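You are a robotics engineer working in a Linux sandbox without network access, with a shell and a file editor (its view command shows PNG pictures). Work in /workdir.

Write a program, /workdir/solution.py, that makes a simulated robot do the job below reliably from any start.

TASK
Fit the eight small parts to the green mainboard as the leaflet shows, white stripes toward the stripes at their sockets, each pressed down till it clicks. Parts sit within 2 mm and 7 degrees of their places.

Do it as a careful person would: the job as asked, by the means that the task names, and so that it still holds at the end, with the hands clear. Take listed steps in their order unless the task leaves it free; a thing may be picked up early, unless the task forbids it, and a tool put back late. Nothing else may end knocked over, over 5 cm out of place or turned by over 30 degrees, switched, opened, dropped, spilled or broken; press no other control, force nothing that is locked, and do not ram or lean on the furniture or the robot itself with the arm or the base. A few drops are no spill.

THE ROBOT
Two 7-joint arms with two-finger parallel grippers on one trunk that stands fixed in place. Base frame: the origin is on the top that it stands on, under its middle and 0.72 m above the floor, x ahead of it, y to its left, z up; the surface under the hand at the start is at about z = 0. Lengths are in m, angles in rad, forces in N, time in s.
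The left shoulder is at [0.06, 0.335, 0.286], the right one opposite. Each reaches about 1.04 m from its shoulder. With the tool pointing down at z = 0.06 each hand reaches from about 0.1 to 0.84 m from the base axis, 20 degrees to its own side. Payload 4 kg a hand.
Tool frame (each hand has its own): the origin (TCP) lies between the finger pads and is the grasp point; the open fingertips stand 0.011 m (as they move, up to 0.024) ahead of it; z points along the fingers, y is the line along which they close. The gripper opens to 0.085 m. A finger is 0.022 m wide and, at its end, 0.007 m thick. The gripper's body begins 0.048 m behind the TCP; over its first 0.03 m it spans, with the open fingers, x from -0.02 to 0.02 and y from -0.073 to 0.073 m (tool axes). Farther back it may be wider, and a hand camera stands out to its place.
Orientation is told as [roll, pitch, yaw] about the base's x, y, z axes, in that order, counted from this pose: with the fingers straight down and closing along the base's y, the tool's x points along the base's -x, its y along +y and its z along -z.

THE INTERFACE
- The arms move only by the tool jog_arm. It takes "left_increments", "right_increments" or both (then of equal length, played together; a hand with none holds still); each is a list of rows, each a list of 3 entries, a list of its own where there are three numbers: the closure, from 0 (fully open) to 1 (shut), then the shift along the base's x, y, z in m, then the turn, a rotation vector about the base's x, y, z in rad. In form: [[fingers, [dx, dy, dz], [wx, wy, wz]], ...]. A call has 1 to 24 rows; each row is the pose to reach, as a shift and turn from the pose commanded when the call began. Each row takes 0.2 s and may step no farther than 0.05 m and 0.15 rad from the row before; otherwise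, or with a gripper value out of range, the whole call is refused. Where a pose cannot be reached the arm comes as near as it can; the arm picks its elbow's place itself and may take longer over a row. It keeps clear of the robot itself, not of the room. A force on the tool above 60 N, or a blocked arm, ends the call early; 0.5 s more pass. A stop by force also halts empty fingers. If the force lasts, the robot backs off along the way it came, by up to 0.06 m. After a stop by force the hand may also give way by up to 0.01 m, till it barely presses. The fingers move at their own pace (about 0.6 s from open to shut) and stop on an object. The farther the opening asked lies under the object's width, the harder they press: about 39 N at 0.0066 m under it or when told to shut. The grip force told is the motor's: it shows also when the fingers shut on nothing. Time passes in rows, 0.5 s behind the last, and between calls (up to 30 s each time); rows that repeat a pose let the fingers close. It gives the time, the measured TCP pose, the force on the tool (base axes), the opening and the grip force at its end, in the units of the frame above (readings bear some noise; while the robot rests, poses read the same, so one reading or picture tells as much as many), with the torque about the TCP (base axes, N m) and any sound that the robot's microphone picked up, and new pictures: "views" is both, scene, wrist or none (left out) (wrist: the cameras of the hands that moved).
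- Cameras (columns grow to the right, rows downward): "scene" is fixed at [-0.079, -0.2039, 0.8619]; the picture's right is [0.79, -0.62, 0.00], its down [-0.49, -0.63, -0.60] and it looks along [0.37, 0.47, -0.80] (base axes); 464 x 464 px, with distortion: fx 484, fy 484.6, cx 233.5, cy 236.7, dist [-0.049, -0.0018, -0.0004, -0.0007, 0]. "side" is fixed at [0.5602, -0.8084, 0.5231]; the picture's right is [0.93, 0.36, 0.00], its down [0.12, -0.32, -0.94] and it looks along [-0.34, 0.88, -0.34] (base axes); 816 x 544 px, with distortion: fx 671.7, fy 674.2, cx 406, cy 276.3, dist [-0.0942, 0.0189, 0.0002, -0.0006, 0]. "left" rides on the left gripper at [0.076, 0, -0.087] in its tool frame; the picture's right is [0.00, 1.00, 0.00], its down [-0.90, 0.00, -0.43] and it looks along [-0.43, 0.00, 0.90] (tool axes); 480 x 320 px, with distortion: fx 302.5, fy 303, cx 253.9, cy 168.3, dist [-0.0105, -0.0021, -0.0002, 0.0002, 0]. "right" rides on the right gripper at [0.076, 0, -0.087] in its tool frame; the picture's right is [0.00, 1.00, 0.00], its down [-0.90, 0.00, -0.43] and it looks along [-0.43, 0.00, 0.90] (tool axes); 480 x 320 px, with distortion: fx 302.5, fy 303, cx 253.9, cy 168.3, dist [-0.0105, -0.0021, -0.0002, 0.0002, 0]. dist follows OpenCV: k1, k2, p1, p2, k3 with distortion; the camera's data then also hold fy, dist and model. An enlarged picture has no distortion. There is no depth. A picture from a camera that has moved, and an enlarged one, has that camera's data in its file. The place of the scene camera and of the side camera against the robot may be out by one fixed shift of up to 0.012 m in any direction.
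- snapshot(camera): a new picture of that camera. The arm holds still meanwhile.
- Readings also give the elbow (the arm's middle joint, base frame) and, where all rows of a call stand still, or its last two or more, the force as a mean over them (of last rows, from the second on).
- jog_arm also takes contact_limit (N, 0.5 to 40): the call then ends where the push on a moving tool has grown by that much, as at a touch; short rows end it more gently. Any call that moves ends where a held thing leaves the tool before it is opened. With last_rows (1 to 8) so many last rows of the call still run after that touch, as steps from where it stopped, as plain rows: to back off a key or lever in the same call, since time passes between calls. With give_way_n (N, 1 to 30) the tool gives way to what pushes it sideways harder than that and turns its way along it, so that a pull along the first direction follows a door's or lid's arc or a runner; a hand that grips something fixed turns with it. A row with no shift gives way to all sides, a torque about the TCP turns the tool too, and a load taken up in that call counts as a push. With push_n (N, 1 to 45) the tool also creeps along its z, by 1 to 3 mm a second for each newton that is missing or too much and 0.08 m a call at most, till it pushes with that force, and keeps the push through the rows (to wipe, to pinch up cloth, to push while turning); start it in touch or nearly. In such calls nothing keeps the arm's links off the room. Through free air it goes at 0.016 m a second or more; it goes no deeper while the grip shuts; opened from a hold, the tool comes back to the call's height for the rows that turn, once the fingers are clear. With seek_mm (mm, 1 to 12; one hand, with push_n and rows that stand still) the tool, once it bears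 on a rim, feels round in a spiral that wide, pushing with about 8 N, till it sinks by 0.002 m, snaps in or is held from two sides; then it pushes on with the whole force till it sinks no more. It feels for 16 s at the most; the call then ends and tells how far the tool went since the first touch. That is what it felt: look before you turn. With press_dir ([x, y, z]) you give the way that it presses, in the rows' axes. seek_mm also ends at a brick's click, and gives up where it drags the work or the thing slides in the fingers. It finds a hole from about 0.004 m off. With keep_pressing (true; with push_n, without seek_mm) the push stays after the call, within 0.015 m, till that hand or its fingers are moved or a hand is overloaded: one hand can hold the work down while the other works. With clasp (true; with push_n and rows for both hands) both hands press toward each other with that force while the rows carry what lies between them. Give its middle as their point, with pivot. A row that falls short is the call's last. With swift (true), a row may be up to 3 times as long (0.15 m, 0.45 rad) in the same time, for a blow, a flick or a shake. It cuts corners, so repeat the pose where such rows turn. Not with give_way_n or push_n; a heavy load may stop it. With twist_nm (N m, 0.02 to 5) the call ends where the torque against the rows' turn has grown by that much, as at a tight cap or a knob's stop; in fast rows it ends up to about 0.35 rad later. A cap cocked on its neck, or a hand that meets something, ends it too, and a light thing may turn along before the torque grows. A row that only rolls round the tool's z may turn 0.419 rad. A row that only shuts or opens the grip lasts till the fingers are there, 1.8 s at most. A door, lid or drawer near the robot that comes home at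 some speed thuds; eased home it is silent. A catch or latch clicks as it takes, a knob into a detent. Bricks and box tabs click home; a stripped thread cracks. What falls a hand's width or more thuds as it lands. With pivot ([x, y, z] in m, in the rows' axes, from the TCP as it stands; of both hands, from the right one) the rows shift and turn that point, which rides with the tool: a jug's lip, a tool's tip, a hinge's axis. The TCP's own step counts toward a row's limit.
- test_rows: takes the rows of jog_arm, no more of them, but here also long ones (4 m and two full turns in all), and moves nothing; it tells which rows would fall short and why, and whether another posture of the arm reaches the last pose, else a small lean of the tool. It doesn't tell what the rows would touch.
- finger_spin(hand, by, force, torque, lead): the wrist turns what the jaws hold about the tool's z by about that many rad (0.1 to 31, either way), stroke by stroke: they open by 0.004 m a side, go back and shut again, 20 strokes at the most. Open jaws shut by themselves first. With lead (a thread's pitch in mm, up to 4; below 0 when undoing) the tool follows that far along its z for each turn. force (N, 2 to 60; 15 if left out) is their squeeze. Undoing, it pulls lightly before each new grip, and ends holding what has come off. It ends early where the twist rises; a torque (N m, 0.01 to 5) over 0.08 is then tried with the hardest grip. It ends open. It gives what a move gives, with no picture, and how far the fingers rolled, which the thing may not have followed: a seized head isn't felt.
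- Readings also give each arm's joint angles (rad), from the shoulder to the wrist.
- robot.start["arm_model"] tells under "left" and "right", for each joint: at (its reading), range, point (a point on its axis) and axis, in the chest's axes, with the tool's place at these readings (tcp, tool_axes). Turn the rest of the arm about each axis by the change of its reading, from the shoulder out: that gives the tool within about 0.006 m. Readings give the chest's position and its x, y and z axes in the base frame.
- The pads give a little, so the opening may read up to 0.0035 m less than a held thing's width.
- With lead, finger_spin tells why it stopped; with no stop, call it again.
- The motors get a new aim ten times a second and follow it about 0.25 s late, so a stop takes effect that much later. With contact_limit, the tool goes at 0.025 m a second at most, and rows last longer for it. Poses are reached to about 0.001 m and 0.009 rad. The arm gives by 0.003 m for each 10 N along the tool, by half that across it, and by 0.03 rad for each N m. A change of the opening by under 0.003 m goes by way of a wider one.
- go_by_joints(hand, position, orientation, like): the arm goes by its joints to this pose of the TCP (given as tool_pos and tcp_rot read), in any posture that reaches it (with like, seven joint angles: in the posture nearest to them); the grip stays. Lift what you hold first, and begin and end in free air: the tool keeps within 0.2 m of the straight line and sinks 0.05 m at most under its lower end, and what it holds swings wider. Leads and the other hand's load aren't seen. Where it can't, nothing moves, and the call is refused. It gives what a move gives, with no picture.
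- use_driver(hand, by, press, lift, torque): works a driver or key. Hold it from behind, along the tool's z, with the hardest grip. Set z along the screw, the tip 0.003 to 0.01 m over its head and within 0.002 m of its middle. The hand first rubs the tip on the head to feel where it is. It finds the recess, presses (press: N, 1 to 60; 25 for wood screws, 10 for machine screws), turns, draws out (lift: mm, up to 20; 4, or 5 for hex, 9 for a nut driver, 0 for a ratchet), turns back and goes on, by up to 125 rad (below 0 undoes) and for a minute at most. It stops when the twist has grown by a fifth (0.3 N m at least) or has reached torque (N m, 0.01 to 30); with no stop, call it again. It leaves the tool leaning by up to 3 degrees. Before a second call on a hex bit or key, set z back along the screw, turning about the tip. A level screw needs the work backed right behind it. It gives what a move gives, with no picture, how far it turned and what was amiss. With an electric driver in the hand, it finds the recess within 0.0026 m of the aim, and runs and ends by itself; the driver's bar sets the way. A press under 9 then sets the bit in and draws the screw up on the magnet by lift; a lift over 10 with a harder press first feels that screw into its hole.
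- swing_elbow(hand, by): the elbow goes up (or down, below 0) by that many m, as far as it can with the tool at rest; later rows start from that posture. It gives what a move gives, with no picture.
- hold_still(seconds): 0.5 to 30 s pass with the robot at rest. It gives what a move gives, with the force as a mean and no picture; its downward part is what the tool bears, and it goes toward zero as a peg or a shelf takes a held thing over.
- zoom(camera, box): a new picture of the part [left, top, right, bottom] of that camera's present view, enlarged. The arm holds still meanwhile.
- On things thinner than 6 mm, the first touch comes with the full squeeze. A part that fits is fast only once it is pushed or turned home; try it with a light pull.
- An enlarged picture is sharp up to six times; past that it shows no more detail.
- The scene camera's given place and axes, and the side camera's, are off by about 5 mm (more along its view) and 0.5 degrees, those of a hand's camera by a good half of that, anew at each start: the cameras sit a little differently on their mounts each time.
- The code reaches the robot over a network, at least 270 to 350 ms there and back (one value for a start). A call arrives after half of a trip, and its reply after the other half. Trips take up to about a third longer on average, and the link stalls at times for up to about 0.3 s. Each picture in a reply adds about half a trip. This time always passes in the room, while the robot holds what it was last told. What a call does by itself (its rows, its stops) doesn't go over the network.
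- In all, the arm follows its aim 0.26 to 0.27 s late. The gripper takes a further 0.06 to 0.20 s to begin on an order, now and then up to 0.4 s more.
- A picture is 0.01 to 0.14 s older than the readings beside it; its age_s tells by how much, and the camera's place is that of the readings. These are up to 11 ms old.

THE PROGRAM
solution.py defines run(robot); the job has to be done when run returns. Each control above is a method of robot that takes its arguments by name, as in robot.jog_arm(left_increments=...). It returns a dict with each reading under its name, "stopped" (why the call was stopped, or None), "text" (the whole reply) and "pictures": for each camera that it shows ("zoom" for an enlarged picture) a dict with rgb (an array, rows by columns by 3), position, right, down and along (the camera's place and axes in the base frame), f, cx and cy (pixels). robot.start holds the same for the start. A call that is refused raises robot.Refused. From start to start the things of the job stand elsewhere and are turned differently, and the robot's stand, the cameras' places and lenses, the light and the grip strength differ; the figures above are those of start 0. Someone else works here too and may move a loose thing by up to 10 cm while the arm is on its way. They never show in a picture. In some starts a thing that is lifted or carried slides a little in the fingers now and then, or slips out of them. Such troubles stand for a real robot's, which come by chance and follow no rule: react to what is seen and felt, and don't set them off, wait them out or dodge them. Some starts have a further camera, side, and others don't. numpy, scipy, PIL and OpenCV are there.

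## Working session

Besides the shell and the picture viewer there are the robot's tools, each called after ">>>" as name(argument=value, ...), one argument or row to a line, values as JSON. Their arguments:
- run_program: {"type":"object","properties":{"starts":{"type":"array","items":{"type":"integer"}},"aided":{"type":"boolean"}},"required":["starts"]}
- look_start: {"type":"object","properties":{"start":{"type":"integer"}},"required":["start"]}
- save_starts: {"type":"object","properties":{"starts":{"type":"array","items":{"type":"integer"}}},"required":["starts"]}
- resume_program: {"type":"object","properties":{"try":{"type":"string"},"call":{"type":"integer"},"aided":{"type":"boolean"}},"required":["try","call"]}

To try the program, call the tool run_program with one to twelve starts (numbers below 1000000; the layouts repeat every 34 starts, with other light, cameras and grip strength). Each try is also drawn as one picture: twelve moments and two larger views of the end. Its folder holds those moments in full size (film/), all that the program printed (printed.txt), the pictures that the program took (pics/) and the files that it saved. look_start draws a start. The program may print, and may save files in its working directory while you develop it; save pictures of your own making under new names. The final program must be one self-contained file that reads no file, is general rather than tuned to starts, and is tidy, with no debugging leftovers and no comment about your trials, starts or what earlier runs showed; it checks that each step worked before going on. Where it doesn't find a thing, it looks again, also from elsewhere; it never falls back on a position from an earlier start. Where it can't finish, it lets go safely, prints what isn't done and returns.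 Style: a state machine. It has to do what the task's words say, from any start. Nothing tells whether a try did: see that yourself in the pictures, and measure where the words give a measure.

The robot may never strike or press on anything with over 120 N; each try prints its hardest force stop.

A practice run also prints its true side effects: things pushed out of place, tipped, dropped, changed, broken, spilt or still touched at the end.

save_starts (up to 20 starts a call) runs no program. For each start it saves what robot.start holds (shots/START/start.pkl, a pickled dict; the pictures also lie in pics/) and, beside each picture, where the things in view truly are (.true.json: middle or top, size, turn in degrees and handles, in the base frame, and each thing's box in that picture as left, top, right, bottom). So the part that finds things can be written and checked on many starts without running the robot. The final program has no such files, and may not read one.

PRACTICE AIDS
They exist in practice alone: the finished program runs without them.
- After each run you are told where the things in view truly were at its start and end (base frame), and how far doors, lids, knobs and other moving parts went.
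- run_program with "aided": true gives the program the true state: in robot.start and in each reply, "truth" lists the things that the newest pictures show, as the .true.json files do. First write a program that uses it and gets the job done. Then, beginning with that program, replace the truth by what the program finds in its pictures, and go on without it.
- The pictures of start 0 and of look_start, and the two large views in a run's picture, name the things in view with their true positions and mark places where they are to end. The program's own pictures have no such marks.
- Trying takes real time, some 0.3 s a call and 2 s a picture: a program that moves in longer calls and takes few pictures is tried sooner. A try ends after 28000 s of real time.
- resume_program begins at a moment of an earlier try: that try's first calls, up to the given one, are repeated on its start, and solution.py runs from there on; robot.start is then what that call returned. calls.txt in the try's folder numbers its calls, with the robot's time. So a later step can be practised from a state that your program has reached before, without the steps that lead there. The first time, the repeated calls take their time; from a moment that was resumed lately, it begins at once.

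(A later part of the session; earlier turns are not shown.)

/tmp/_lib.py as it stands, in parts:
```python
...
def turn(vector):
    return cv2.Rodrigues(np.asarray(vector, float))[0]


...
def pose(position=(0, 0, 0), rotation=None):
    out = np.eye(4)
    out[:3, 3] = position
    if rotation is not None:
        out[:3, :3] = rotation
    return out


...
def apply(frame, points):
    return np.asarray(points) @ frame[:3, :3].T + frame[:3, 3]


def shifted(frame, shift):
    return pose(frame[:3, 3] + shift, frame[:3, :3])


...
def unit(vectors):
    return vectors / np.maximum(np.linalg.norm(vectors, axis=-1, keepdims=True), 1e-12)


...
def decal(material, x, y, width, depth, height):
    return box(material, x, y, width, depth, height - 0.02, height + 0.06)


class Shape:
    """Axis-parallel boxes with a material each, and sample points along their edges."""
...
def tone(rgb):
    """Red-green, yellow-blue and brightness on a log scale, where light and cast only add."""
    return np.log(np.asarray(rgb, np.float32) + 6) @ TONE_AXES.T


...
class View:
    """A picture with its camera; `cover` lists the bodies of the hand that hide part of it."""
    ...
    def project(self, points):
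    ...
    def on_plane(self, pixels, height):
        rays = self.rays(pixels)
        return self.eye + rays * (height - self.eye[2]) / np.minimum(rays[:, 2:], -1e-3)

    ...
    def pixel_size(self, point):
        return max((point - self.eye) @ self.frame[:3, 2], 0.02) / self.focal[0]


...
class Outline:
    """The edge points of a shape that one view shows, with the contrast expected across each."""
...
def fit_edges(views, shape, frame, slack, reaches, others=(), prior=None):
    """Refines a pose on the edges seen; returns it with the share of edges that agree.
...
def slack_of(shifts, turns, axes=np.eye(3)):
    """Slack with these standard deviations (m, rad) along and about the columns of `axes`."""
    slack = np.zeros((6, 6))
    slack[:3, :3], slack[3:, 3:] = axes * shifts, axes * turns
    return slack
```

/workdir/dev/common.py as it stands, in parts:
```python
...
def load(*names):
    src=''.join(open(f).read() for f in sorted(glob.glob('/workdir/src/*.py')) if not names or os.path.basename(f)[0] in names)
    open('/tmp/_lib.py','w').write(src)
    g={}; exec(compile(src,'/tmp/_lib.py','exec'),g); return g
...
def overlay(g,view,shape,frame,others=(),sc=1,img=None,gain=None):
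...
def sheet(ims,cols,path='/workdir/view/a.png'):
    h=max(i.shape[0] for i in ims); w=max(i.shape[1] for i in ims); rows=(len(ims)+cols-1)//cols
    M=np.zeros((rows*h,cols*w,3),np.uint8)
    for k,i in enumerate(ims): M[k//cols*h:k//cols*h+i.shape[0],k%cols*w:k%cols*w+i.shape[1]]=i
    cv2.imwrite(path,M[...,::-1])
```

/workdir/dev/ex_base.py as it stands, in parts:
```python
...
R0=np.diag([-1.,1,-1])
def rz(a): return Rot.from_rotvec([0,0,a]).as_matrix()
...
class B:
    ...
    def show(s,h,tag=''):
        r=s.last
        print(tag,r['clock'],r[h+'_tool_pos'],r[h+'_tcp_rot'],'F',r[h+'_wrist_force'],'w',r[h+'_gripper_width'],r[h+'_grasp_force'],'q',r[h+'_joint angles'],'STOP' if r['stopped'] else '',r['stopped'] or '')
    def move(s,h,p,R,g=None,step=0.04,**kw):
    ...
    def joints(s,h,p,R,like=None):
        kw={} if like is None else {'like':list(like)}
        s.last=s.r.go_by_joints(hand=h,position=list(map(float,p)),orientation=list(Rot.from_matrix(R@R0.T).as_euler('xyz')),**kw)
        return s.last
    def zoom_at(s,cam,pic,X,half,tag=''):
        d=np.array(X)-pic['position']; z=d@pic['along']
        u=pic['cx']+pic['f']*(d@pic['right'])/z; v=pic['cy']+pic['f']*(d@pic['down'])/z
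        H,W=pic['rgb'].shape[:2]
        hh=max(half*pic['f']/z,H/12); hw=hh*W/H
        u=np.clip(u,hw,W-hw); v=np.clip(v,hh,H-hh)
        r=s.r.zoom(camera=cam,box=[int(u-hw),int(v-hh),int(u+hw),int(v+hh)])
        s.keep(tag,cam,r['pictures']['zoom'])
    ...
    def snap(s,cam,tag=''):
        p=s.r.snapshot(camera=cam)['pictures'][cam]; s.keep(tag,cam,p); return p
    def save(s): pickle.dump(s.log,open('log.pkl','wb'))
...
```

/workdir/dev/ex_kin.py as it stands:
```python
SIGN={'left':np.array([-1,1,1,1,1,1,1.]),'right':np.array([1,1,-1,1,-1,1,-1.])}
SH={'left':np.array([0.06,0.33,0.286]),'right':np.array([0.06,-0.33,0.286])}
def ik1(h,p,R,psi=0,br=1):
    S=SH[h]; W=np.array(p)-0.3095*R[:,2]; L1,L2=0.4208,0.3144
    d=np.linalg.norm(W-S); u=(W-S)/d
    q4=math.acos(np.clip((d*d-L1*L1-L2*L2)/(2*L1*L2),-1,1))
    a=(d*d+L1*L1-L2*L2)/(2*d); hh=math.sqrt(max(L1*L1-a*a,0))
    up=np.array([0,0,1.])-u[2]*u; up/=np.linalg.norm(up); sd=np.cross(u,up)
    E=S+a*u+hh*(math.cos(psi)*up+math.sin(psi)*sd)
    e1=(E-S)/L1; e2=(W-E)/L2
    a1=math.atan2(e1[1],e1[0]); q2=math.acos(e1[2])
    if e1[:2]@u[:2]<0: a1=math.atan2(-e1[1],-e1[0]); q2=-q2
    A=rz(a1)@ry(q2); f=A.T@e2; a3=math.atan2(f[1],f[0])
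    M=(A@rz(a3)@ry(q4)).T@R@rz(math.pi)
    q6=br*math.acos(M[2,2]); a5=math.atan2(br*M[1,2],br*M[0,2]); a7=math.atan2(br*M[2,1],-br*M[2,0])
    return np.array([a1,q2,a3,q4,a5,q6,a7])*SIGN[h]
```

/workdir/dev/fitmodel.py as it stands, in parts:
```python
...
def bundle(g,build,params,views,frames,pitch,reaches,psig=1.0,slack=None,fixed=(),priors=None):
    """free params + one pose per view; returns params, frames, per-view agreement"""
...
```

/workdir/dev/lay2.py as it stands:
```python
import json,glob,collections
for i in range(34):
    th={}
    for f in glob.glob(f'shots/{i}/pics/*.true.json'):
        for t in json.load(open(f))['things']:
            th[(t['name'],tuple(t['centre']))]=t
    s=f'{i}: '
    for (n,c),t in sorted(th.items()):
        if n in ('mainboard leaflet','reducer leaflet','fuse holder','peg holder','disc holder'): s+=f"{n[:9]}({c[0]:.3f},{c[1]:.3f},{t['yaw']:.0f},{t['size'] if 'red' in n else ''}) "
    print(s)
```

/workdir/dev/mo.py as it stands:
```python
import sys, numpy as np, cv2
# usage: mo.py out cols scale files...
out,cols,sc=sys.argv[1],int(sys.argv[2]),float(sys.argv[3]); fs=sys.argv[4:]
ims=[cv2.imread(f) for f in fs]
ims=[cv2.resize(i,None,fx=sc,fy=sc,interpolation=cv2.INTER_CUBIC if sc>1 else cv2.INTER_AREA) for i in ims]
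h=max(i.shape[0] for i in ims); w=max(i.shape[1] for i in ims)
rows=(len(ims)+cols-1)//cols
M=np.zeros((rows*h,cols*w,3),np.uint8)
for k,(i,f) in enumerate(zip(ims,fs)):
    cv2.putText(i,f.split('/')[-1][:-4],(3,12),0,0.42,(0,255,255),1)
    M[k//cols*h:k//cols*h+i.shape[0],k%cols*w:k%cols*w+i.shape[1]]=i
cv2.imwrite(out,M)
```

View /workdir/view/a.png

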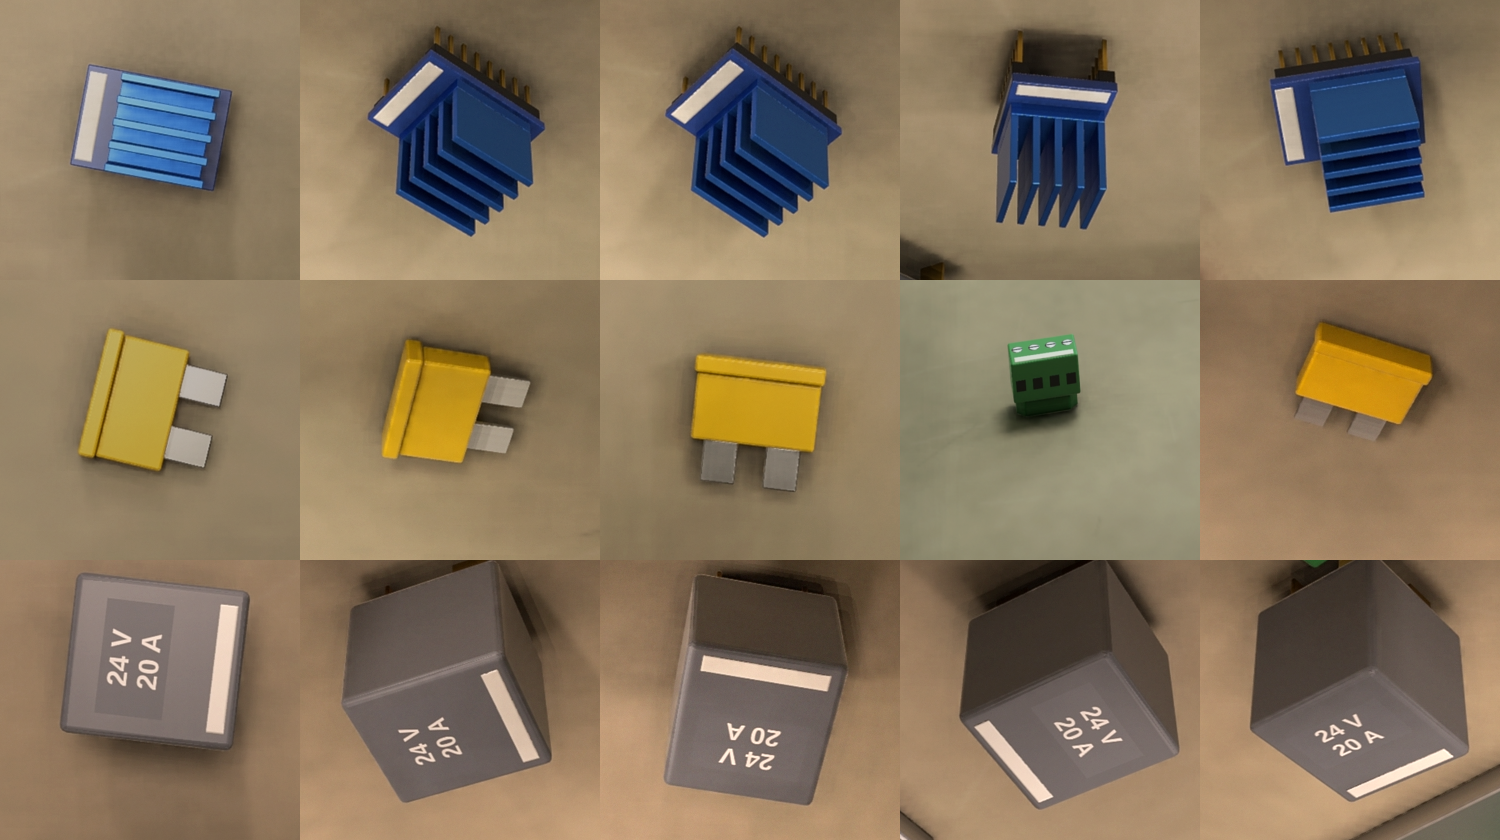

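```bash
cd /workdir; cat > src/e_search.py <<'E'
# ---------------------------------------------------------------- coarse search


def edge_field(view, blur):
    """Gradients of the three tones, levelled so that faint and strong edges count alike."""
    tones = tone(cv2.GaussianBlur(view.rgb, (0, 0), blur)) * np.float32([1, 1, 0.7])
    field = np.concatenate([cv2.Sobel(tones, -1, 1, 0), cv2.Sobel(tones, -1, 0, 1)], -1) * blur / 8
    return field / np.sqrt(np.sum(field ** 2, axis=-1, keepdims=True) + 0.05 ** 2)


def search(view, shape, guesses, span, grain, others=()):
    """Slides each guessed pose over its plane; returns (score, pose) pairs, the best first."""
    pixel = view.pixel_size(apply(guesses[0], shape.centre))
    field = edge_field(view, max(grain / pixel, 1.0))
    steps = np.arange(-span, span + 1e-9, max(0.8 * grain, pixel)) / pixel
    slides = np.stack(np.meshgrid(steps, steps), -1).reshape(-1, 2)
    results = []
    for guess in guesses:
        outline = Outline(view, shape, guess, others)
        points = apply(guess, outline.points)
        pixels = view.project(points)
        normal = unit(view.project(points + MM * outline.across @ guess[:3, :3].T) - pixels)
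        pattern = np.hstack([outline.contrast * normal[:, :1], outline.contrast * normal[:, 1:]])
        weight = outline.weight * outline.contrast.any(1)
        spots = np.clip(np.rint(pixels[:, None] + slides).astype(int), 0, view.size - 1)
        scores = np.einsum("nkc,nc->k", field[spots[..., 1], spots[..., 0]], pattern * weight[:, None])
        centre = apply(guess, shape.centre)
        before, after = view.on_plane(view.project(centre) + [(0, 0), slides[scores.argmax()]], centre[2])
        results.append((scores.max() / (weight.sum() + 8), shifted(guess, after - before)))
    return sorted(results, key=lambda result: -result[0])


E
cat > dev/fitparts.py <<'E'
from fitmodel import *
g=load('a','b','d','e'); globals().update({k:v for k,v in g.items() if k[0]!='_'})
def module(q,pcb,sink,npin,nfin):
    B=[]
    for s in(-1,1):
        B+=[box('brass',s*q.px,(k-(npin-1)/2)*2.54,0.7,0.7,0,q.hz) for k in range(npin)]
        B.append(box('black',s*q.px,0,q.hw,q.hd,q.hz,q.pz))
    B+=[box(pcb,0,0,q.w,q.d,q.pz,q.pt),decal('white',0,q.sy,q.sw,q.sd,q.pt),box(sink,0,q.ky,q.kw,q.kd,q.pt,q.kz)]
    B+=[box(sink,(k/(nfin-1)-.5)*(q.kw-q.ft),q.ky,q.ft,q.kd,q.kz,q.top) for k in range(nfin)]
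    return B
def Q(p): return type('q',(),p)
def driver(p): return module(Q(p),'navy','blue',8,5)
def proc(p):
    q=Q(p); return module(q,'red','red',15,7)+[box('metal',0,q.uy,q.uw,q.ud,q.pt,q.uz,0.9)]
def conn(p,col,n,pitch):
    q=Q(p); B=[box(col,0,q.py,q.pw,q.pd,0,q.bz),box(col,0,0,q.w,q.d,q.bz,q.top,0.5),decal('white',0,q.sy,q.sw,q.sd,q.top)]
    for k in range(n):
        x=(k-(n-1)/2)*q.pitch
        B.append(box('black',x,-q.d/2,q.hw,0.1,q.h0,q.h1))
    return B
def relay(p):
    q=Q(p); B=[box('grey',0,0,q.w,q.d,q.bz,q.top,1.0),decal('white',0,q.sy,q.sw,q.sd,q.top)]
    B+=[box('brass',x,y,.8,6.3,0,q.bz) for x,y in((-7.5,6),(-7.5,-7),(7.5,-7))]+[box('brass',5,8,6.3,.8,0,q.bz)]
    return B
def fuse(p):
    q=Q(p); return [box('yellow',0,0,q.w,q.d,q.cz,q.top,.5),box('yellow',0,0,q.bw,q.bd,q.bz,q.cz,.5)]+[box('metal',s*q.lx,0,q.lw,.7,0,q.bz) for s in(-1,1)]
M={'driver module':(driver,dict(px=6.35,hz=6,hw=2.5,hd=20.3,pz=8.5,pt=10.1,w=15.2,d=22,sy=-9,sw=13,sd=2.4,ky=2,kw=14,kd=14,kz=12,ft=1,top=23),('top','d')),
'processor module':(proc,dict(px=8.9,hz=6,hw=2.5,hd=38,pz=8.5,pt=10.1,w=21,d=42,sy=-19,sw=18.6,sd=2.4,ky=-1,kw=18,kd=18,kz=12,ft=1,top=20,uy=17.5,uw=8,ud=6,uz=13),('top','d')),
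'power connector':(lambda p:conn(p,'orange',2,7.6),dict(py=0,pw=12,pd=9,bz=8,w=15,d=13,top=21,sy=-4.5,sw=13,sd=2.4,pitch=7.6,hw=3,h0=11,h1=15),('top','d')),
'motor connector':(lambda p:conn(p,'green',4,5),dict(py=0,pw=17,pd=9,bz=8,w=20,d=13,top=21,sy=-4.5,sw=18,sd=2.4,pitch=5,hw=3,h0=11,h1=15),('top','d')),
'plug-in relay':(relay,dict(w=24,d=26,bz=8,top=33,sy=-10,sw=20,sd=2.4),('top','d')),
'flat fuse':(fuse,dict(w=19,d=5,cz=16.5,top=19,bw=18.4,bd=4,bz=6.5,lx=4.7,lw=5.2),('top','w'))}
def hand_cover(e,h='right'):
    r=e['read']; R=Rotation.from_euler('xyz',r[h+'_tcp_rot']).as_matrix()@np.diag([-1.,1,-1]); w=r[h+'_gripper_width']*500
    return [(Shape([box('hand',0,s*(w+7),26,18,-30,14) for s in(-1,1)]+[box('hand',0,s*(w+15),40,44,-70,-18) for s in (-1,1)],100),pose(r[h+'_tool_pos'],R))]
if __name__=='__main__':
    L=pickle.load(open('runs/004_start4/log.pkl','rb')); K=pickle.load(open('runs/006_start0/log.pkl','rb'))
    ims=[]
    for name,D,c in (('power connector',L[8:],(0.169,0.103)),('processor module',L[8:],(0.179,0.18)),('driver module',L[8:],(0.147,0.228)),('flat fuse',L[8:],(0.425,0.161)),('flat fuse',K,(0.324,0.047)),('plug-in relay',K,(0.222,0.044))):
        build,P,fixed=M[name]; sh=Shape(build(P),1.5); V=[View(e['pic'],cover=hand_cover(e)) for e in D if e['tag']==name]
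        frames=[]; t=time.time(); print(name)
        for v in V:
            G=[]
            for a in np.arange(0,360,10):
                R=turn(Z*np.radians(a))@(turn(X*np.radians(87)) if 'fuse' in name else np.eye(3))
                p=np.r_[c,0]-R@sh.centre; p[2]=-(sh.corners@R.T)[:,2].min(); G.append(pose(p,R))
            r=search(v,sh,G,0.008,0.0007)
            F,a=fit_edges([v],sh,r[0][1],slack_of([3e-3]*3,[0.015,0.015,0.1]),[2e-3,1e-3,.6e-3])
            print('  ',np.round([x[0] for x in r[:4]],2),[int(np.degrees(math.atan2(x[1][1,0],x[1][0,0]))) for x in r[:4]],F[:3,3]*1000,round(a,2)); frames.append(F)
        print(time.time()-t)
        p,fr=bundle(g,build,P,V,frames,0.8,[1.5e-3,1.5e-3,1e-3,1e-3,.7e-3,.7e-3,.5e-3,.5e-3,.5e-3],slack=slack_of([3e-3]*3,[.012,.012,.05]),fixed=fixed,psig=1.0)
        sh=Shape(build(p),1.0)
        ims+=[overlay(g,V[i],sh,fr[i])[10:310,90:390] for i in(1,3)]+[overlay(g,V[4],sh,fr[4])[10:310,90:390]]*(name in('power connector','processor module','driver module'))
    sheet(ims,5)
E
export OMP_NUM_THREADS=1 OPENBLAS_NUM_THREADS=1; rm -f view/a.png; python3 dev/fitparts.py
```

```text
power connector
   [0.6  0.56 0.41 0.4 ] [-130, -120, 50, 59] [166.924 103.23    0.9  ] 0.63
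   [0.74 0.71 0.61 0.54] [-130, -120, -140, -109] [166.91  102.487   0.241] 0.55
   [0.61 0.59 0.42 0.41] [-130, -120, 50, 59] [169.314 103.482   0.992] 0.65
   [0.62 0.6  0.59 0.55] [-120, -130, -109, -140] [168.876  99.984   0.279] 0.46
   [0.77 0.77 0.57 0.56] [-130, -120, -109, -140] [166.224 105.812   0.562] 0.56
   [0.61 0.6  0.49 0.45] [-130, -120, -140, 150] [170.173 104.989   0.371] 0.46
3.5473499298095703
{'py': (0.33, 0.14), 'pw': (12.68, 0.36), 'pd': (8.43, 0.27), 'bz': (7.03, 0.2), 'w': (15.15, 0.11), 'sy': (-4.51, 0.06), 'sw': (12.78, 0.18), 'sd': (2.65, 0.07), 'pitch': (7.68, 0.27), 'hw': (2.92, 0.27), 'h0': (10.92, 0.33), 'h1': (14.83, 0.32)}
agree [0.69 0.68 0.71 0.53 0.69 0.56]
processor module
   [0.44 0.43 0.38 0.34] [-170, 100, -80, 10] [181.11  171.686   0.118] 0.18
   [0.45 0.43 0.39 0.35] [-170, 100, -80, 10] [181.116 171.706  -0.003] 0.19
   [0.64 0.46 0.34 0.34] [100, -80, 110, 10] [179.243 179.71    2.006] 0.64
   [0.51 0.44 0.29 0.28] [100, -80, -69, 110] [179.181 179.159  -0.759] 0.55
   [0.54 0.5  0.48 0.41] [-170, 10, 100, -80] [180.233 174.566  -0.905] 0.18
   [0.5  0.48 0.44 0.4 ] [10, -170, 100, -80] [176.622 186.587  -0.873] 0.23
13.01168417930603
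{'px': (8.8, 0.14), 'hz': (6.01, 0.29), 'hw': (2.38, 0.84), 'hd': (37.93, 0.33), 'pz': (8.53, 0.1), 'pt': (9.95, 0.1), 'w': (21.02, 0.1), 'sy': (-19.15, 0.06), 'sw': (18.92, 0.31), 'sd': (2.62, 0.09), 'ky': (-1.07, 0.09), 'kw': (18.58, 0.12), 'kd': (18.32, 0.16), 'kz': (11.81, 0.38), 'ft': (0.87, 0.07), 'uy': (17.87, 0.15), 'uw': (8.16, 0.43), 'ud': (5.66, 0.27), 'uz': (13.2, 0.32)}
agree [0.17 0.18 0.75 0.61 0.17 0.22]
driver module
   [0.66 0.53 0.52 0.51] [-10, -19, 0, 170] [144.808 227.894   1.411] 0.65
   [0.69 0.54 0.49 0.47] [-10, 170, -19, 0] [144.696 227.344  -0.185] 0.66
   [0.68 0.55 0.49 0.48] [-10, 170, -19, 160] [145.157 227.113   0.123] 0.65
   [0.63 0.57 0.46 0.42] [-10, 170, -19, 160] [146.996 227.572  -0.617] 0.7
   [0.68 0.56 0.55 0.51] [-10, 170, -19, 160] [143.363 229.029   0.44 ] 0.67
   [0.66 0.49 0.48 0.46] [-10, 170, 0, -100] [148.303 229.87    0.535] 0.64
9.62952709197998
{'px': (6.34, 0.06), 'hz': (6.18, 0.14), 'hw': (2.65, 0.16), 'hd': (20.29, 0.22), 'pz': (8.37, 0.1), 'pt': (10.05, 0.09), 'w': (15.33, 0.1), 'sy': (-9.2, 0.05), 'sw': (13.57, 0.19), 'sd': (2.65, 0.07), 'ky': (1.59, 0.06), 'kw': (14.03, 0.09), 'kd': (13.95, 0.08), 'kz': (12.12, 0.24), 'ft': (1.06, 0.05)}
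agree [0.7  0.74 0.73 0.73 0.73 0.72]
flat fuse
   [0.67 0.66 0.66 0.62] [-19, -10, 170, 160] [424.993 170.648   1.842] 0.69
   [0.75 0.73 0.7  0.65] [170, -10, -19, 160] [418.588 146.039   1.971] 0.37
   [0.78 0.77 0.72 0.71] [-10, 170, 160, -19] [426.938 170.699   2.026] 0.55
   [0.74 0.73 0.72 0.71] [-10, 170, 160, -19] [426.836 169.164   1.37 ] 0.64
   [0.75 0.74 0.72 0.7 ] [-10, 170, -19, 160] [424.115 173.089   1.906] 0.66
2.838689088821411
{'d': (5.32, 0.23), 'cz': (16.47, 0.16), 'bw': (18.43, 0.14), 'bd': (4.05, 0.25), 'bz': (6.38, 0.1), 'lx': (4.73, 0.07), 'lw': (4.87, 0.13)}
agree [0.76 0.41 0.57 0.7  0.71]
flat fuse
   [0.71 0.59 0.58 0.43] [-140, -130, -150, -50] [324.432  40.719   1.029] 0.73
   [0.77 0.7  0.7  0.55] [-140, -130, -150, -160] [325.36   42.652   0.035] 0.58
   [0.77 0.71 0.7  0.69] [-140, 40, -130, 50] [330.291  43.894   0.057] 0.59
   [0.79 0.7  0.65 0.61] [-140, 40, 50, -150] [334.189  41.739   0.171] 0.58
   [0.76 0.71 0.65 0.64] [-140, 40, -130, -150] [332.69   35.148  -0.034] 0.66
   [0.74 0.71 0.71 0.69] [-140, 40, -130, -150] [328.148  31.27    0.608] 0.58
   [0.77 0.73 0.64 0.64] [-140, 40, 29, -130] [324.085  35.304   1.105] 0.45
   [0.76 0.68 0.67 0.67] [-140, 40, -130, -150] [324.381  40.412   0.581] 0.56
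5.103858947753906
{'d': (4.86, 0.21), 'cz': (16.5, 0.13), 'bw': (18.26, 0.13), 'bd': (3.8, 0.17), 'bz': (6.62, 0.09), 'lx': (4.67, 0.06), 'lw': (4.86, 0.12)}
agree [0.78 0.66 0.63 0.64 0.68 0.64 0.65 0.57]
plug-in relay
   [0.5  0.41 0.38 0.37] [170, 180, -100, 80] [215.912  44.309  -0.093] 0.53
   [0.6  0.49 0.45 0.4 ] [170, 180, -10, -90] [215.818  47.263  -0.534] 0.33
   [0.53 0.48 0.35 0.33] [170, 180, -10, -100] [221.648  47.454  -2.216] 0.44
   [0.5  0.48 0.4  0.39] [170, 180, 80, 160] [227.145  46.324   0.192] 0.35
   [0.55 0.45 0.44 0.39] [170, 80, 180, -100] [223.737  39.278  -2.764] 0.55
   [0.54 0.51 0.47 0.45] [170, 180, -100, 80] [215.525  38.522  -1.249] 0.38
   [0.41 0.37 0.36 0.32] [170, 180, -100, -90] [215.177  43.981  -0.187] 0.36
5.917084217071533
{'w': (23.69, 0.1), 'bz': (7.86, 0.15), 'sy': (-10.01, 0.05), 'sw': (19.22, 0.2), 'sd': (2.61, 0.05)}
agree [0.55 0.59 0.53 0.59 0.65 0.67 0.41]
```

View /workdir/view/a.png

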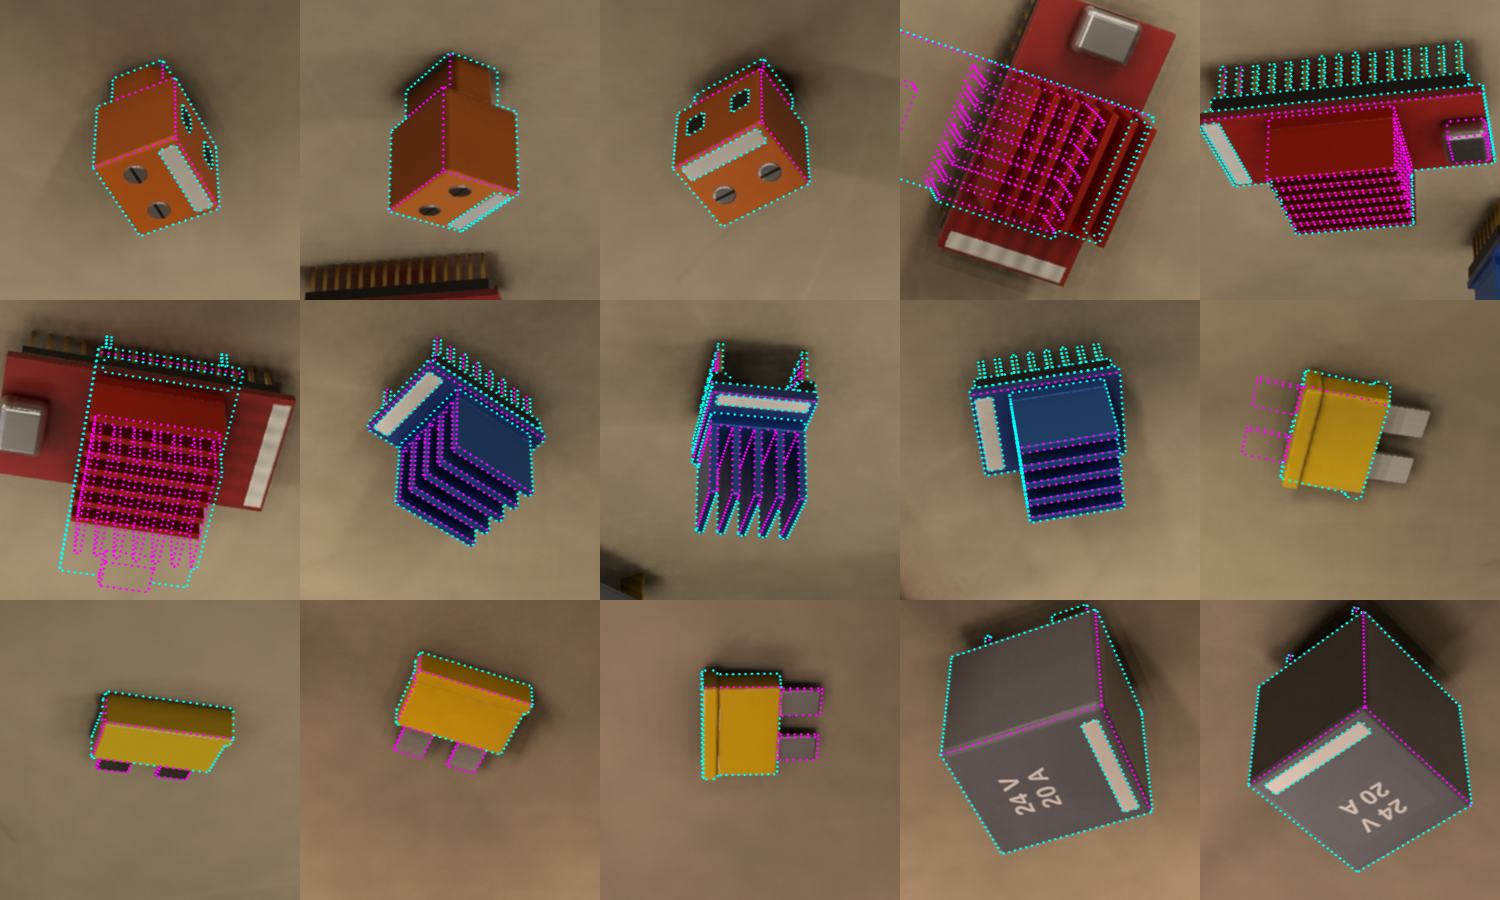

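```bash
cd /workdir; python3 - <<'E'
import json,glob
th={}
for f in glob.glob('shots/4/pics/*.true.json'):
    for t in json.load(open(f))['things']: th[(t['name'],tuple(t['centre']))]=t
for k,t in sorted(th.items()):
    if any(w in k[0] for w in('module','relay','fuse','connector','leaflet','holder')): print({a:b for a,b in t.items() if a!='box'})
E
cat runs/006_start0/calls.txt | head -8; tail -30 runs/006_start0/printed.txt | cut -c1-250
```

```text
{'name': 'driver module', 'centre': [0.147, 0.228, 0.012], 'size': [0.015, 0.022, 0.023], 'yaw': -11.0, 'tilt': 0, 'foot_top_z': [0.0, 0.023]}
{'name': 'driver module', 'centre': [0.225, 0.509, 0.012], 'size': [0.015, 0.022, 0.023], 'yaw': 9.0, 'tilt': 0, 'foot_top_z': [0.0, 0.023]}
{'name': 'driver module', 'centre': [0.33, 0.477, 0.012], 'size': [0.015, 0.022, 0.023], 'yaw': 74.0, 'tilt': 0, 'foot_top_z': [0.0, 0.023]}
{'name': 'flat fuse', 'centre': [0.425, 0.161, 0.002], 'size': [0.019, 0.005, 0.019], 'yaw': -14.0, 'tilt': 87, 'foot_top_z': [-0.001, 0.005]}
{'name': 'motor connector', 'centre': [0.419, 0.436, 0.011], 'size': [0.02, 0.013, 0.021], 'yaw': -179.0, 'tilt': 0, 'foot_top_z': [0.0, 0.021]}
{'name': 'peg holder', 'centre': [0.315, -0.11, 0.008], 'size': [0.116, 0.14, 0.015], 'yaw': -90.0, 'tilt': 0, 'foot_top_z': [0.0, 0.015]}
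{'name': 'plug-in relay', 'centre': [0.183, 0.304, 0.017], 'size': [0.024, 0.026, 0.033], 'yaw': -55.0, 'tilt': 0, 'foot_top_z': [0.0, 0.033]}
{'name': 'power connector', 'centre': [0.169, 0.103, 0.011], 'size': [0.015, 0.013, 0.021], 'yaw': -126.0, 'tilt': 0, 'foot_top_z': [0.0, 0.021]}
{'name': 'processor module', 'centre': [0.179, 0.18, 0.01], 'size': [0.021, 0.042, 0.02], 'yaw': 101.0, 'tilt': 0, 'foot_top_z': [0.0, 0.02]}
1 3.2 s go_by_joints
2 5.2 s go_by_joints
3 8.2 s go_by_joints
4 8.5 s snapshot
5 9.0 s zoom
6 9.5 s zoom
7 10.0 s zoom
8 10.4 s zoom
plug-in relay 0 25 99.0 [0.2533, 0.0437, 0.0826] [-0.002, 0.438, -0.002] F [0.2, 0.0, -0.1] w 0.0852 0.0 q [0.81, 0.745, -0.07, 1.662, -0.326, 1.052, 2.48]  
plug-in relay -0.5 -15 105.3 [0.2056, 0.0533, 0.0864] [0.002, -0.263, -0.499] F [-0.1, 0.4, 0.3] w 0.0852 0.1 q [1.375, 0.595, -0.024, 1.888, 0.379, 0.778, 0.96]  
plug-in relay -1.5 -5 109.0 [0.2211, 0.0501, 0.0888] [0.002, -0.087, -1.503] F [-0.5, -0.1, -1.4] w 0.0852 0.1 q [1.187, 0.588, -0.012, 1.848, 0.063, 0.785, 0.396]  
plug-in relay -2.4 -15 112.9 [0.2356, 0.0561, 0.0863] [-0.002, -0.263, -2.398] F [-0.3, 0.2, 0.1] w 0.0852 0.0 q [1.087, 0.71, 0.016, 1.635, -0.112, 1.049, -0.264]  
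plug-in relay 2.5 -15 117.5 [0.2375, 0.0329, 0.0866] [-0.002, -0.262, 2.497] F [0.1, 0.6, 0.1] w 0.0852 0.1 q [0.927, 0.546, 0.021, 1.997, -0.459, 0.653, -1.182]  
REF plug-in relay 1.57 -35 it found no way there; nothing moved
plug-in relay 0.8 -25 126.7 [0.2008, 0.0224, 0.0819] [-0.002, -0.438, 0.803] F [1.0, 0.6, -0.5] w 0.0852 0.1 q [1.325, 0.447, -0.07, 2.429, 1.948, 0.286, 0.649]  
plug-in relay 0 0 134.2 [0.2224, 0.0441, 0.0892] [0.002, -0.002, 0.002] F [0.2, -0.4, 0.2] w 0.0852 0.1 q [1.117, 0.539, -0.059, 1.946, 0.052, 0.656, 1.936]  
motor connector 0 25 138.2 [0.2757, -0.0393, 0.0767] [0.002, 0.436, 0.0] F [-0.6, 1.0, -0.1] w 0.0852 0.0 q [0.656, 0.689, -0.056, 1.824, -0.293, 0.988, 2.642]  
motor connector -0.5 -15 145.0 [0.2288, -0.0302, 0.081] [-0.005, -0.26, -0.498] F [-0.3, 0.0, 0.7] w 0.0852 0.1 q [1.265, 0.499, -0.021, 2.138, 0.468, 0.618, 0.962]  
motor connector -1.5 -5 148.3 [0.2446, -0.0328, 0.0829] [0.002, -0.091, -1.503] F [-0.2, 0.7, -0.5] w 0.0852 0.0 q [1.052, 0.499, -0.007, 2.066, 0.091, 0.651, 0.506]  
motor connector -2.4 -15 152.2 [0.2586, -0.0271, 0.0805] [0.0, -0.262, -2.403] F [1.0, -0.5, 0.5] w 0.0852 0.1 q [0.942, 0.627, 0.0, 1.85, -0.066, 0.923, -0.157]  
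motor connector 2.5 -15 156.5 [0.2596, -0.05, 0.0801] [0.002, -0.26, 2.498] F [-0.2, -1.0, -0.3] w 0.0852 0.1 q [0.735, 0.497, 0.019, 2.145, -0.473, 0.607, -0.956]  
REF motor connector 1.57 -35 it found no way there; nothing moved
REF motor connector 0.8 -25 it found no way there; nothing moved
motor connector 0 0 168.0 [0.2455, -0.0388, 0.083] [-0.002, -0.004, -0.002] F [-0.3, 0.3, 0.3] w 0.0852 0.0 q [0.997, 0.457, -0.007, 2.154, 0.014, 0.531, 2.126]  
flat fuse 0 25 172.0 [0.3543, 0.0472, 0.0743] [-0.002, 0.435, -0.003] F [0.0, -0.4, -0.3] w 0.0852 0.0 q [0.689, 0.883, -0.063, 1.372, -0.255, 1.227, 2.529]  
flat fuse -0.5 -15 177.9 [0.3079, 0.056, 0.0751] [-0.004, -0.258, -0.503] F [-0.2, -0.4, 0.6] w 0.0852 0.1 q [1.197, 0.667, 0.04, 1.782, 0.344, 0.752, 1.215]  
flat fuse -1.5 -5 181.6 [0.3239, 0.0536, 0.0748] [0.0, -0.091, -1.504] F [-0.5, -0.4, -0.2] w 0.0852 0.0 q [1.002, 0.695, 0.0, 1.677, 0.072, 0.845, 0.586]  
flat fuse -2.4 -15 185.7 [0.3378, 0.0596, 0.0748] [0.004, -0.256, -2.398] F [0.5, 0.1, 0.0] w 0.0852 0.0 q [0.937, 0.827, 0.028, 1.417, -0.066, 1.152, -0.136]  
flat fuse 2.5 -15 190.5 [0.3392, 0.036, 0.0751] [0.0, -0.265, 2.499] F [0.2, 0.2, 0.0] w 0.0852 0.0 q [0.747, 0.679, 0.007, 1.758, -0.375, 0.792, -1.107]  
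flat fuse 1.57 -35 196.5 [0.3242, 0.0052, 0.0752] [-0.005, -0.614, 1.573] F [-1.5, -0.5, -0.7] w 0.0852 0.1 q [0.539, 0.593, 0.005, 2.321, -1.782, 0.532, -0.384]  
flat fuse 0.8 -25 210.2 [0.3028, 0.0253, 0.0747] [0.0, -0.435, 0.798] F [-1.0, 0.1, 1.0] w 0.0852 0.0 q [1.018, 0.508, -0.033, 2.313, 2.281, 0.155, 0.635]  
flat fuse 0 0 221.3 [0.3242, 0.0476, 0.0751] [-0.005, -0.002, -0.002] F [-0.5, 0.8, -0.3] w 0.0852 0.0 q [0.951, 0.649, -0.014, 1.772, 0.021, 0.723, 2.162]  
 223.6 [0.2997, 0.0501, 0.1202] [-0.004, -0.003, -0.002] F [0.0, 0.0, -1.2] w 0.0852 0.1 q [1.012, 0.55, 0.005, 1.772, 0.003, 0.82, 2.129]  
0 226.1 [0.3007, 0.0497, 0.12] [0.002, 0.004, -0.002] F [-0.1, 0.5, 0.3] w 0.0852 0.1 q [0.998, 0.552, -0.002, 1.772, -0.003, 0.82, 2.142]  
0.5 230.3 [0.2996, 0.05, 0.12] [0.002, 0.004, 0.007] F [0.1, 0.2, -0.8] w 0.0419 0.0 q [0.998, 0.552, -0.005, 1.773, -0.002, 0.819, 2.147]  
0.7 233.8 [0.2995, 0.05, 0.12] [-0.003, -0.004, -0.001] F [0.3, 0.4, 0.3] w 0.0257 0.1 q [1.011, 0.552, 0.002, 1.772, 0.005, 0.82, 2.128]  
0.8 237.3 [0.3001, 0.0502, 0.1199] [0.005, 0.002, -0.002] F [0.4, 0.0, 0.1] w 0.0163 0.1 q [0.998, 0.548, -0.003, 1.777, -0.002, 0.812, 2.138]  
1 240.8 [0.3001, 0.0503, 0.1199] [0.0, -0.005, -0.002] F [0.2, 0.5, 0.5] w 0.0002 31.4 q [1.009, 0.55, 0.002, 1.777, 0.005, 0.813, 2.128]  
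```

```bash
cd /workdir; python3 dev/lay2.py | cut -c1-200; rm -f view/a.png; python3 dev/mo.py view/a.png 2 1 shots/4/pics/000_scene.png shots/4/pics/000_side.png
```

```text
0: mainboard(0.519,0.137,-92,) peg holde(0.265,-0.160,-90,) 
1: fuse hold(0.270,0.405,-90,) peg holde(0.315,-0.110,-90,) 
2: mainboard(0.552,0.330,-96,) peg holde(0.265,-0.060,-90,) 
3: mainboard(0.565,0.144,-89,) peg holde(0.265,-0.160,-90,) 
4: peg holde(0.315,-0.110,-90,) 
5: fuse hold(0.170,0.205,-90,) mainboard(0.515,-0.002,-89,) 
6: mainboard(0.571,0.213,-88,) peg holde(0.265,-0.160,-90,) 
7: fuse hold(0.170,0.305,-90,) mainboard(0.507,0.174,-83,) peg holde(0.215,-0.210,-90,) 
8: mainboard(0.540,0.144,-94,) peg holde(0.265,-0.160,-90,) 
9: mainboard(0.528,0.379,-91,) peg holde(0.215,-0.010,-90,) reducer l(0.529,-0.175,-90,[0.42, 0.193, 0.265]) 
10: fuse hold(0.170,0.205,-90,) mainboard(0.496,0.156,-93,) peg holde(0.215,-0.310,-90,) 
11: fuse hold(0.170,0.205,-90,) mainboard(0.502,-0.023,-87,) 
12: mainboard(0.501,0.221,-85,) peg holde(0.215,-0.210,-90,) 
13: fuse hold(0.220,0.455,-90,) mainboard(0.577,0.359,-92,) peg holde(0.265,-0.060,-90,) reducer l(0.579,-0.225,-90,[0.42, 0.193, 0.265]) 
14: fuse hold(0.220,0.355,-90,) mainboard(0.546,0.151,-85,) peg holde(0.265,-0.160,-90,) 
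15: peg holde(0.315,-0.110,-90,) 
16: fuse hold(0.170,0.505,-90,) peg holde(0.215,-0.010,-90,) reducer l(0.529,-0.175,-90,[0.42, 0.193, 0.265]) 
17: mainboard(0.520,0.243,-88,) peg holde(0.265,-0.160,-90,) 
18: mainboard(0.559,0.254,-87,) peg holde(0.265,-0.160,-90,) 
19: mainboard(0.550,0.388,-94,) peg holde(0.265,-0.060,-90,) 
20: peg holde(0.215,0.190,-90,) reducer l(0.529,0.025,-90,[0.42, 0.193, 0.265]) 
21: mainboard(0.480,0.146,-87,) peg holde(0.215,-0.310,-90,) reducer l(0.529,-0.475,-90,[0.42, 0.193, 0.265]) 
22: fuse hold(0.170,0.155,-90,) mainboard(0.519,-0.084,-93,) peg holde(0.215,-0.360,-90,) reducer l(0.529,-0.525,-90,[0.42, 0.193, 0.265]) 
23: peg holde(0.215,-0.010,-90,) reducer l(0.529,-0.175,-90,[0.42, 0.193, 0.265]) 
24: fuse hold(0.170,0.505,-90,) mainboard(0.491,0.293,-79,) peg holde(0.215,-0.010,-90,) reducer l(0.529,-0.175,-90,[0.42, 0.193, 0.265]) 
25: fuse hold(0.170,0.205,-90,) mainboard(0.501,0.044,-92,) 
26: mainboard(0.559,0.160,-92,) peg holde(0.265,-0.160,-90,) 
27: mainboard(0.498,0.451,-88,) peg holde(0.215,-0.010,-90,) reducer l(0.529,-0.175,-90,[0.42, 0.193, 0.265]) 
28: mainboard(0.541,0.239,-91,) peg holde(0.265,-0.160,-90,) 
29: mainboard(0.527,0.152,-92,) peg holde(0.265,-0.160,-90,) 
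30: fuse hold(0.170,0.405,-90,) mainboard(0.505,0.337,-88,) peg holde(0.215,-0.110,-90,) 
31: fuse hold(0.270,0.405,-90,) mainboard(0.590,0.310,-89,) 
32: fuse hold(0.220,0.355,-90,) mainboard(0.554,0.193,-96,) peg holde(0.265,-0.160,-90,) 
33: disc hold(0.215,-0.115,-90,) fuse hold(0.170,0.705,-90,) reducer l(0.529,0.025,-90,[0.42, 0.193, 0.265]) 
```

View /workdir/view/a.png

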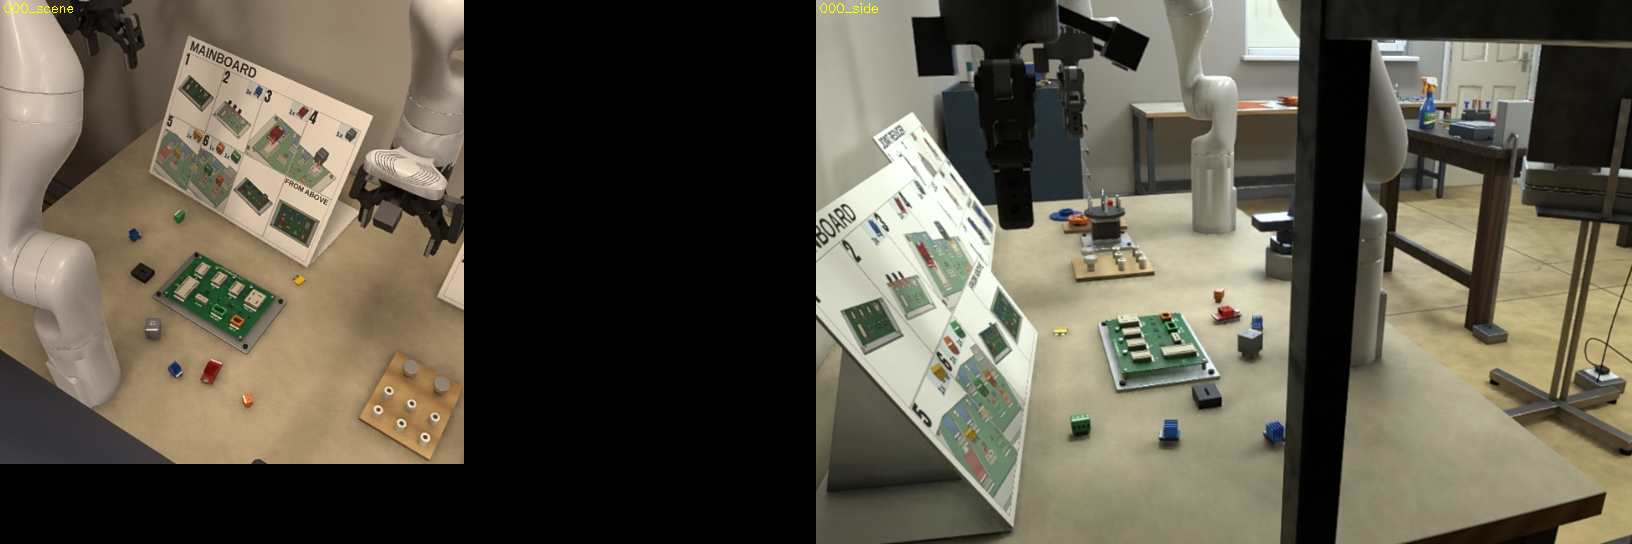

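```bash
cd /workdir; cat dev/ex_base.py dev/ex_kin.py > solution.py; cat >> solution.py <<'E'
def run(robot):
    b=B(robot); h='right'
    def go(h,p,R,psi=0,tag=''):
        q=ik1(h,p,R,psi)
        try:
            b.joints(h,p,R,q); b.show(h,tag); return True
        except robot.Refused as e: print('REF',tag,e); return False
    def sh(tag):
        r=b.last; print(tag,r['clock'],r[h+'_tool_pos'],r[h+'_tcp_rot'],'F',r[h+'_wrist_force'],'T',r[h+'_ft_torque'],'w',r[h+'_gripper_width'],r[h+'_grasp_force'],r['stopped'],{k:v for k,v in r.items() if 'sound' in k or 'heard' in k})
    def jog(d,g=None,n=1,**kw):
        if g is not None: b.g[h]=g
        b.last=robot.jog_arm(right_increments=[[b.g[h],[float(x)*(i+1)/n for x in d],[0,0,0]] for i in range(n)],**kw); return b.last
    go('left',[0.2,0.65,0.3],R0)
    go(h,[0.3,0.05,0.2],R0)
    BO=np.array([0.30,0.25]); 
    # name, pos, yaw, grip offset y, tip z, socket, socket top
    for name,c,yaw,oy,tz,so,st in (('driver',(0.147,0.228),-11,0.0016,0.0125,(20,26),0.025),('power',(0.169,0.103),-126,0,0.010,(60,-30),0.026),('proc',(0.179,0.18),101,-0.001,0.012,(-54,-23),0.025),('relay',(0.183,0.304),-55,0,0.017,(60,25),0.027)):
        a=math.radians(yaw); flip=1 if math.cos(a+math.pi/2)>-0.3 else -1
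        G=rz(flip*math.pi/2)@R0
        R=rz(a)@G; p=np.r_[c,0]+rz(a)@[0,oy,tz+0.0235]
        if not go(h,p+[0,0,0.07],R,tag=name+' above'): continue
        jog([0,0,0],g=0.5,n=3); pic=b.snap(h,name+' full'); b.zoom_at(h,pic,np.r_[c,0.012],0.03,name+' pre')
        b.move(h,p,R); sh('down'); jog([0,0,0],g=1,n=4); sh('closed'); print(b.last['text'])
        b.move(h,p+[0,0,0.07],R); sh('up')
        R=rz(-math.pi/2)@G; t=np.r_[BO+[so[1]/1000,-so[0]/1000],st]+rz(-math.pi/2)@[0,oy,tz+0.0235]
        if not go(h,t+[0,0,0.05],R,tag=name+' over'): continue
        b.move(h,t+[0,0,0.004],R); sh('hover'); pic=b.snap(h,name+' hover full'); b.zoom_at(h,pic,t-[0,0,0.024],0.035,name+' hover')
        for off in ((0.003,0),(0.002,0),(0.001,0),(0,0.002),(0,0.001),(0,-0.001),(-0.001,0),(0,0)):
            b.move(h,t+[off[0],off[1],0.003],R); b.move(h,t+[off[0],off[1],0.003],R); sh(f'  off {off}')
            jog([0,0,-0.006],n=4,contact_limit=3); sh('     touch'); print('     depth',round((t[2]-b.pose(h)[0][2])*1000,1))
            if off!=(0,0): jog([0,0,0.005])
        for k in range(12):
            jog([0,0,-0.001],n=1); sh(f'   push {round((t[2]-b.pose(h)[0][2])*1000,1)}')
            if 'click' in b.last['text']: print(b.last['text'])
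            if b.last[h+'_wrist_force'][2]>35: break
        pic=b.snap(h,name+' in full'); b.zoom_at(h,pic,t-[0,0,0.024],0.035,name+' in')
        jog([0,0,0],g=0.62,n=3); sh('open'); jog([0,0,0.06],n=3)
        pic=b.snap(h,name+' done full'); b.zoom_at(h,pic,t-[0,0,0.024],0.035,name+' done')
    b.save()
E
```

```text
(no output)
```

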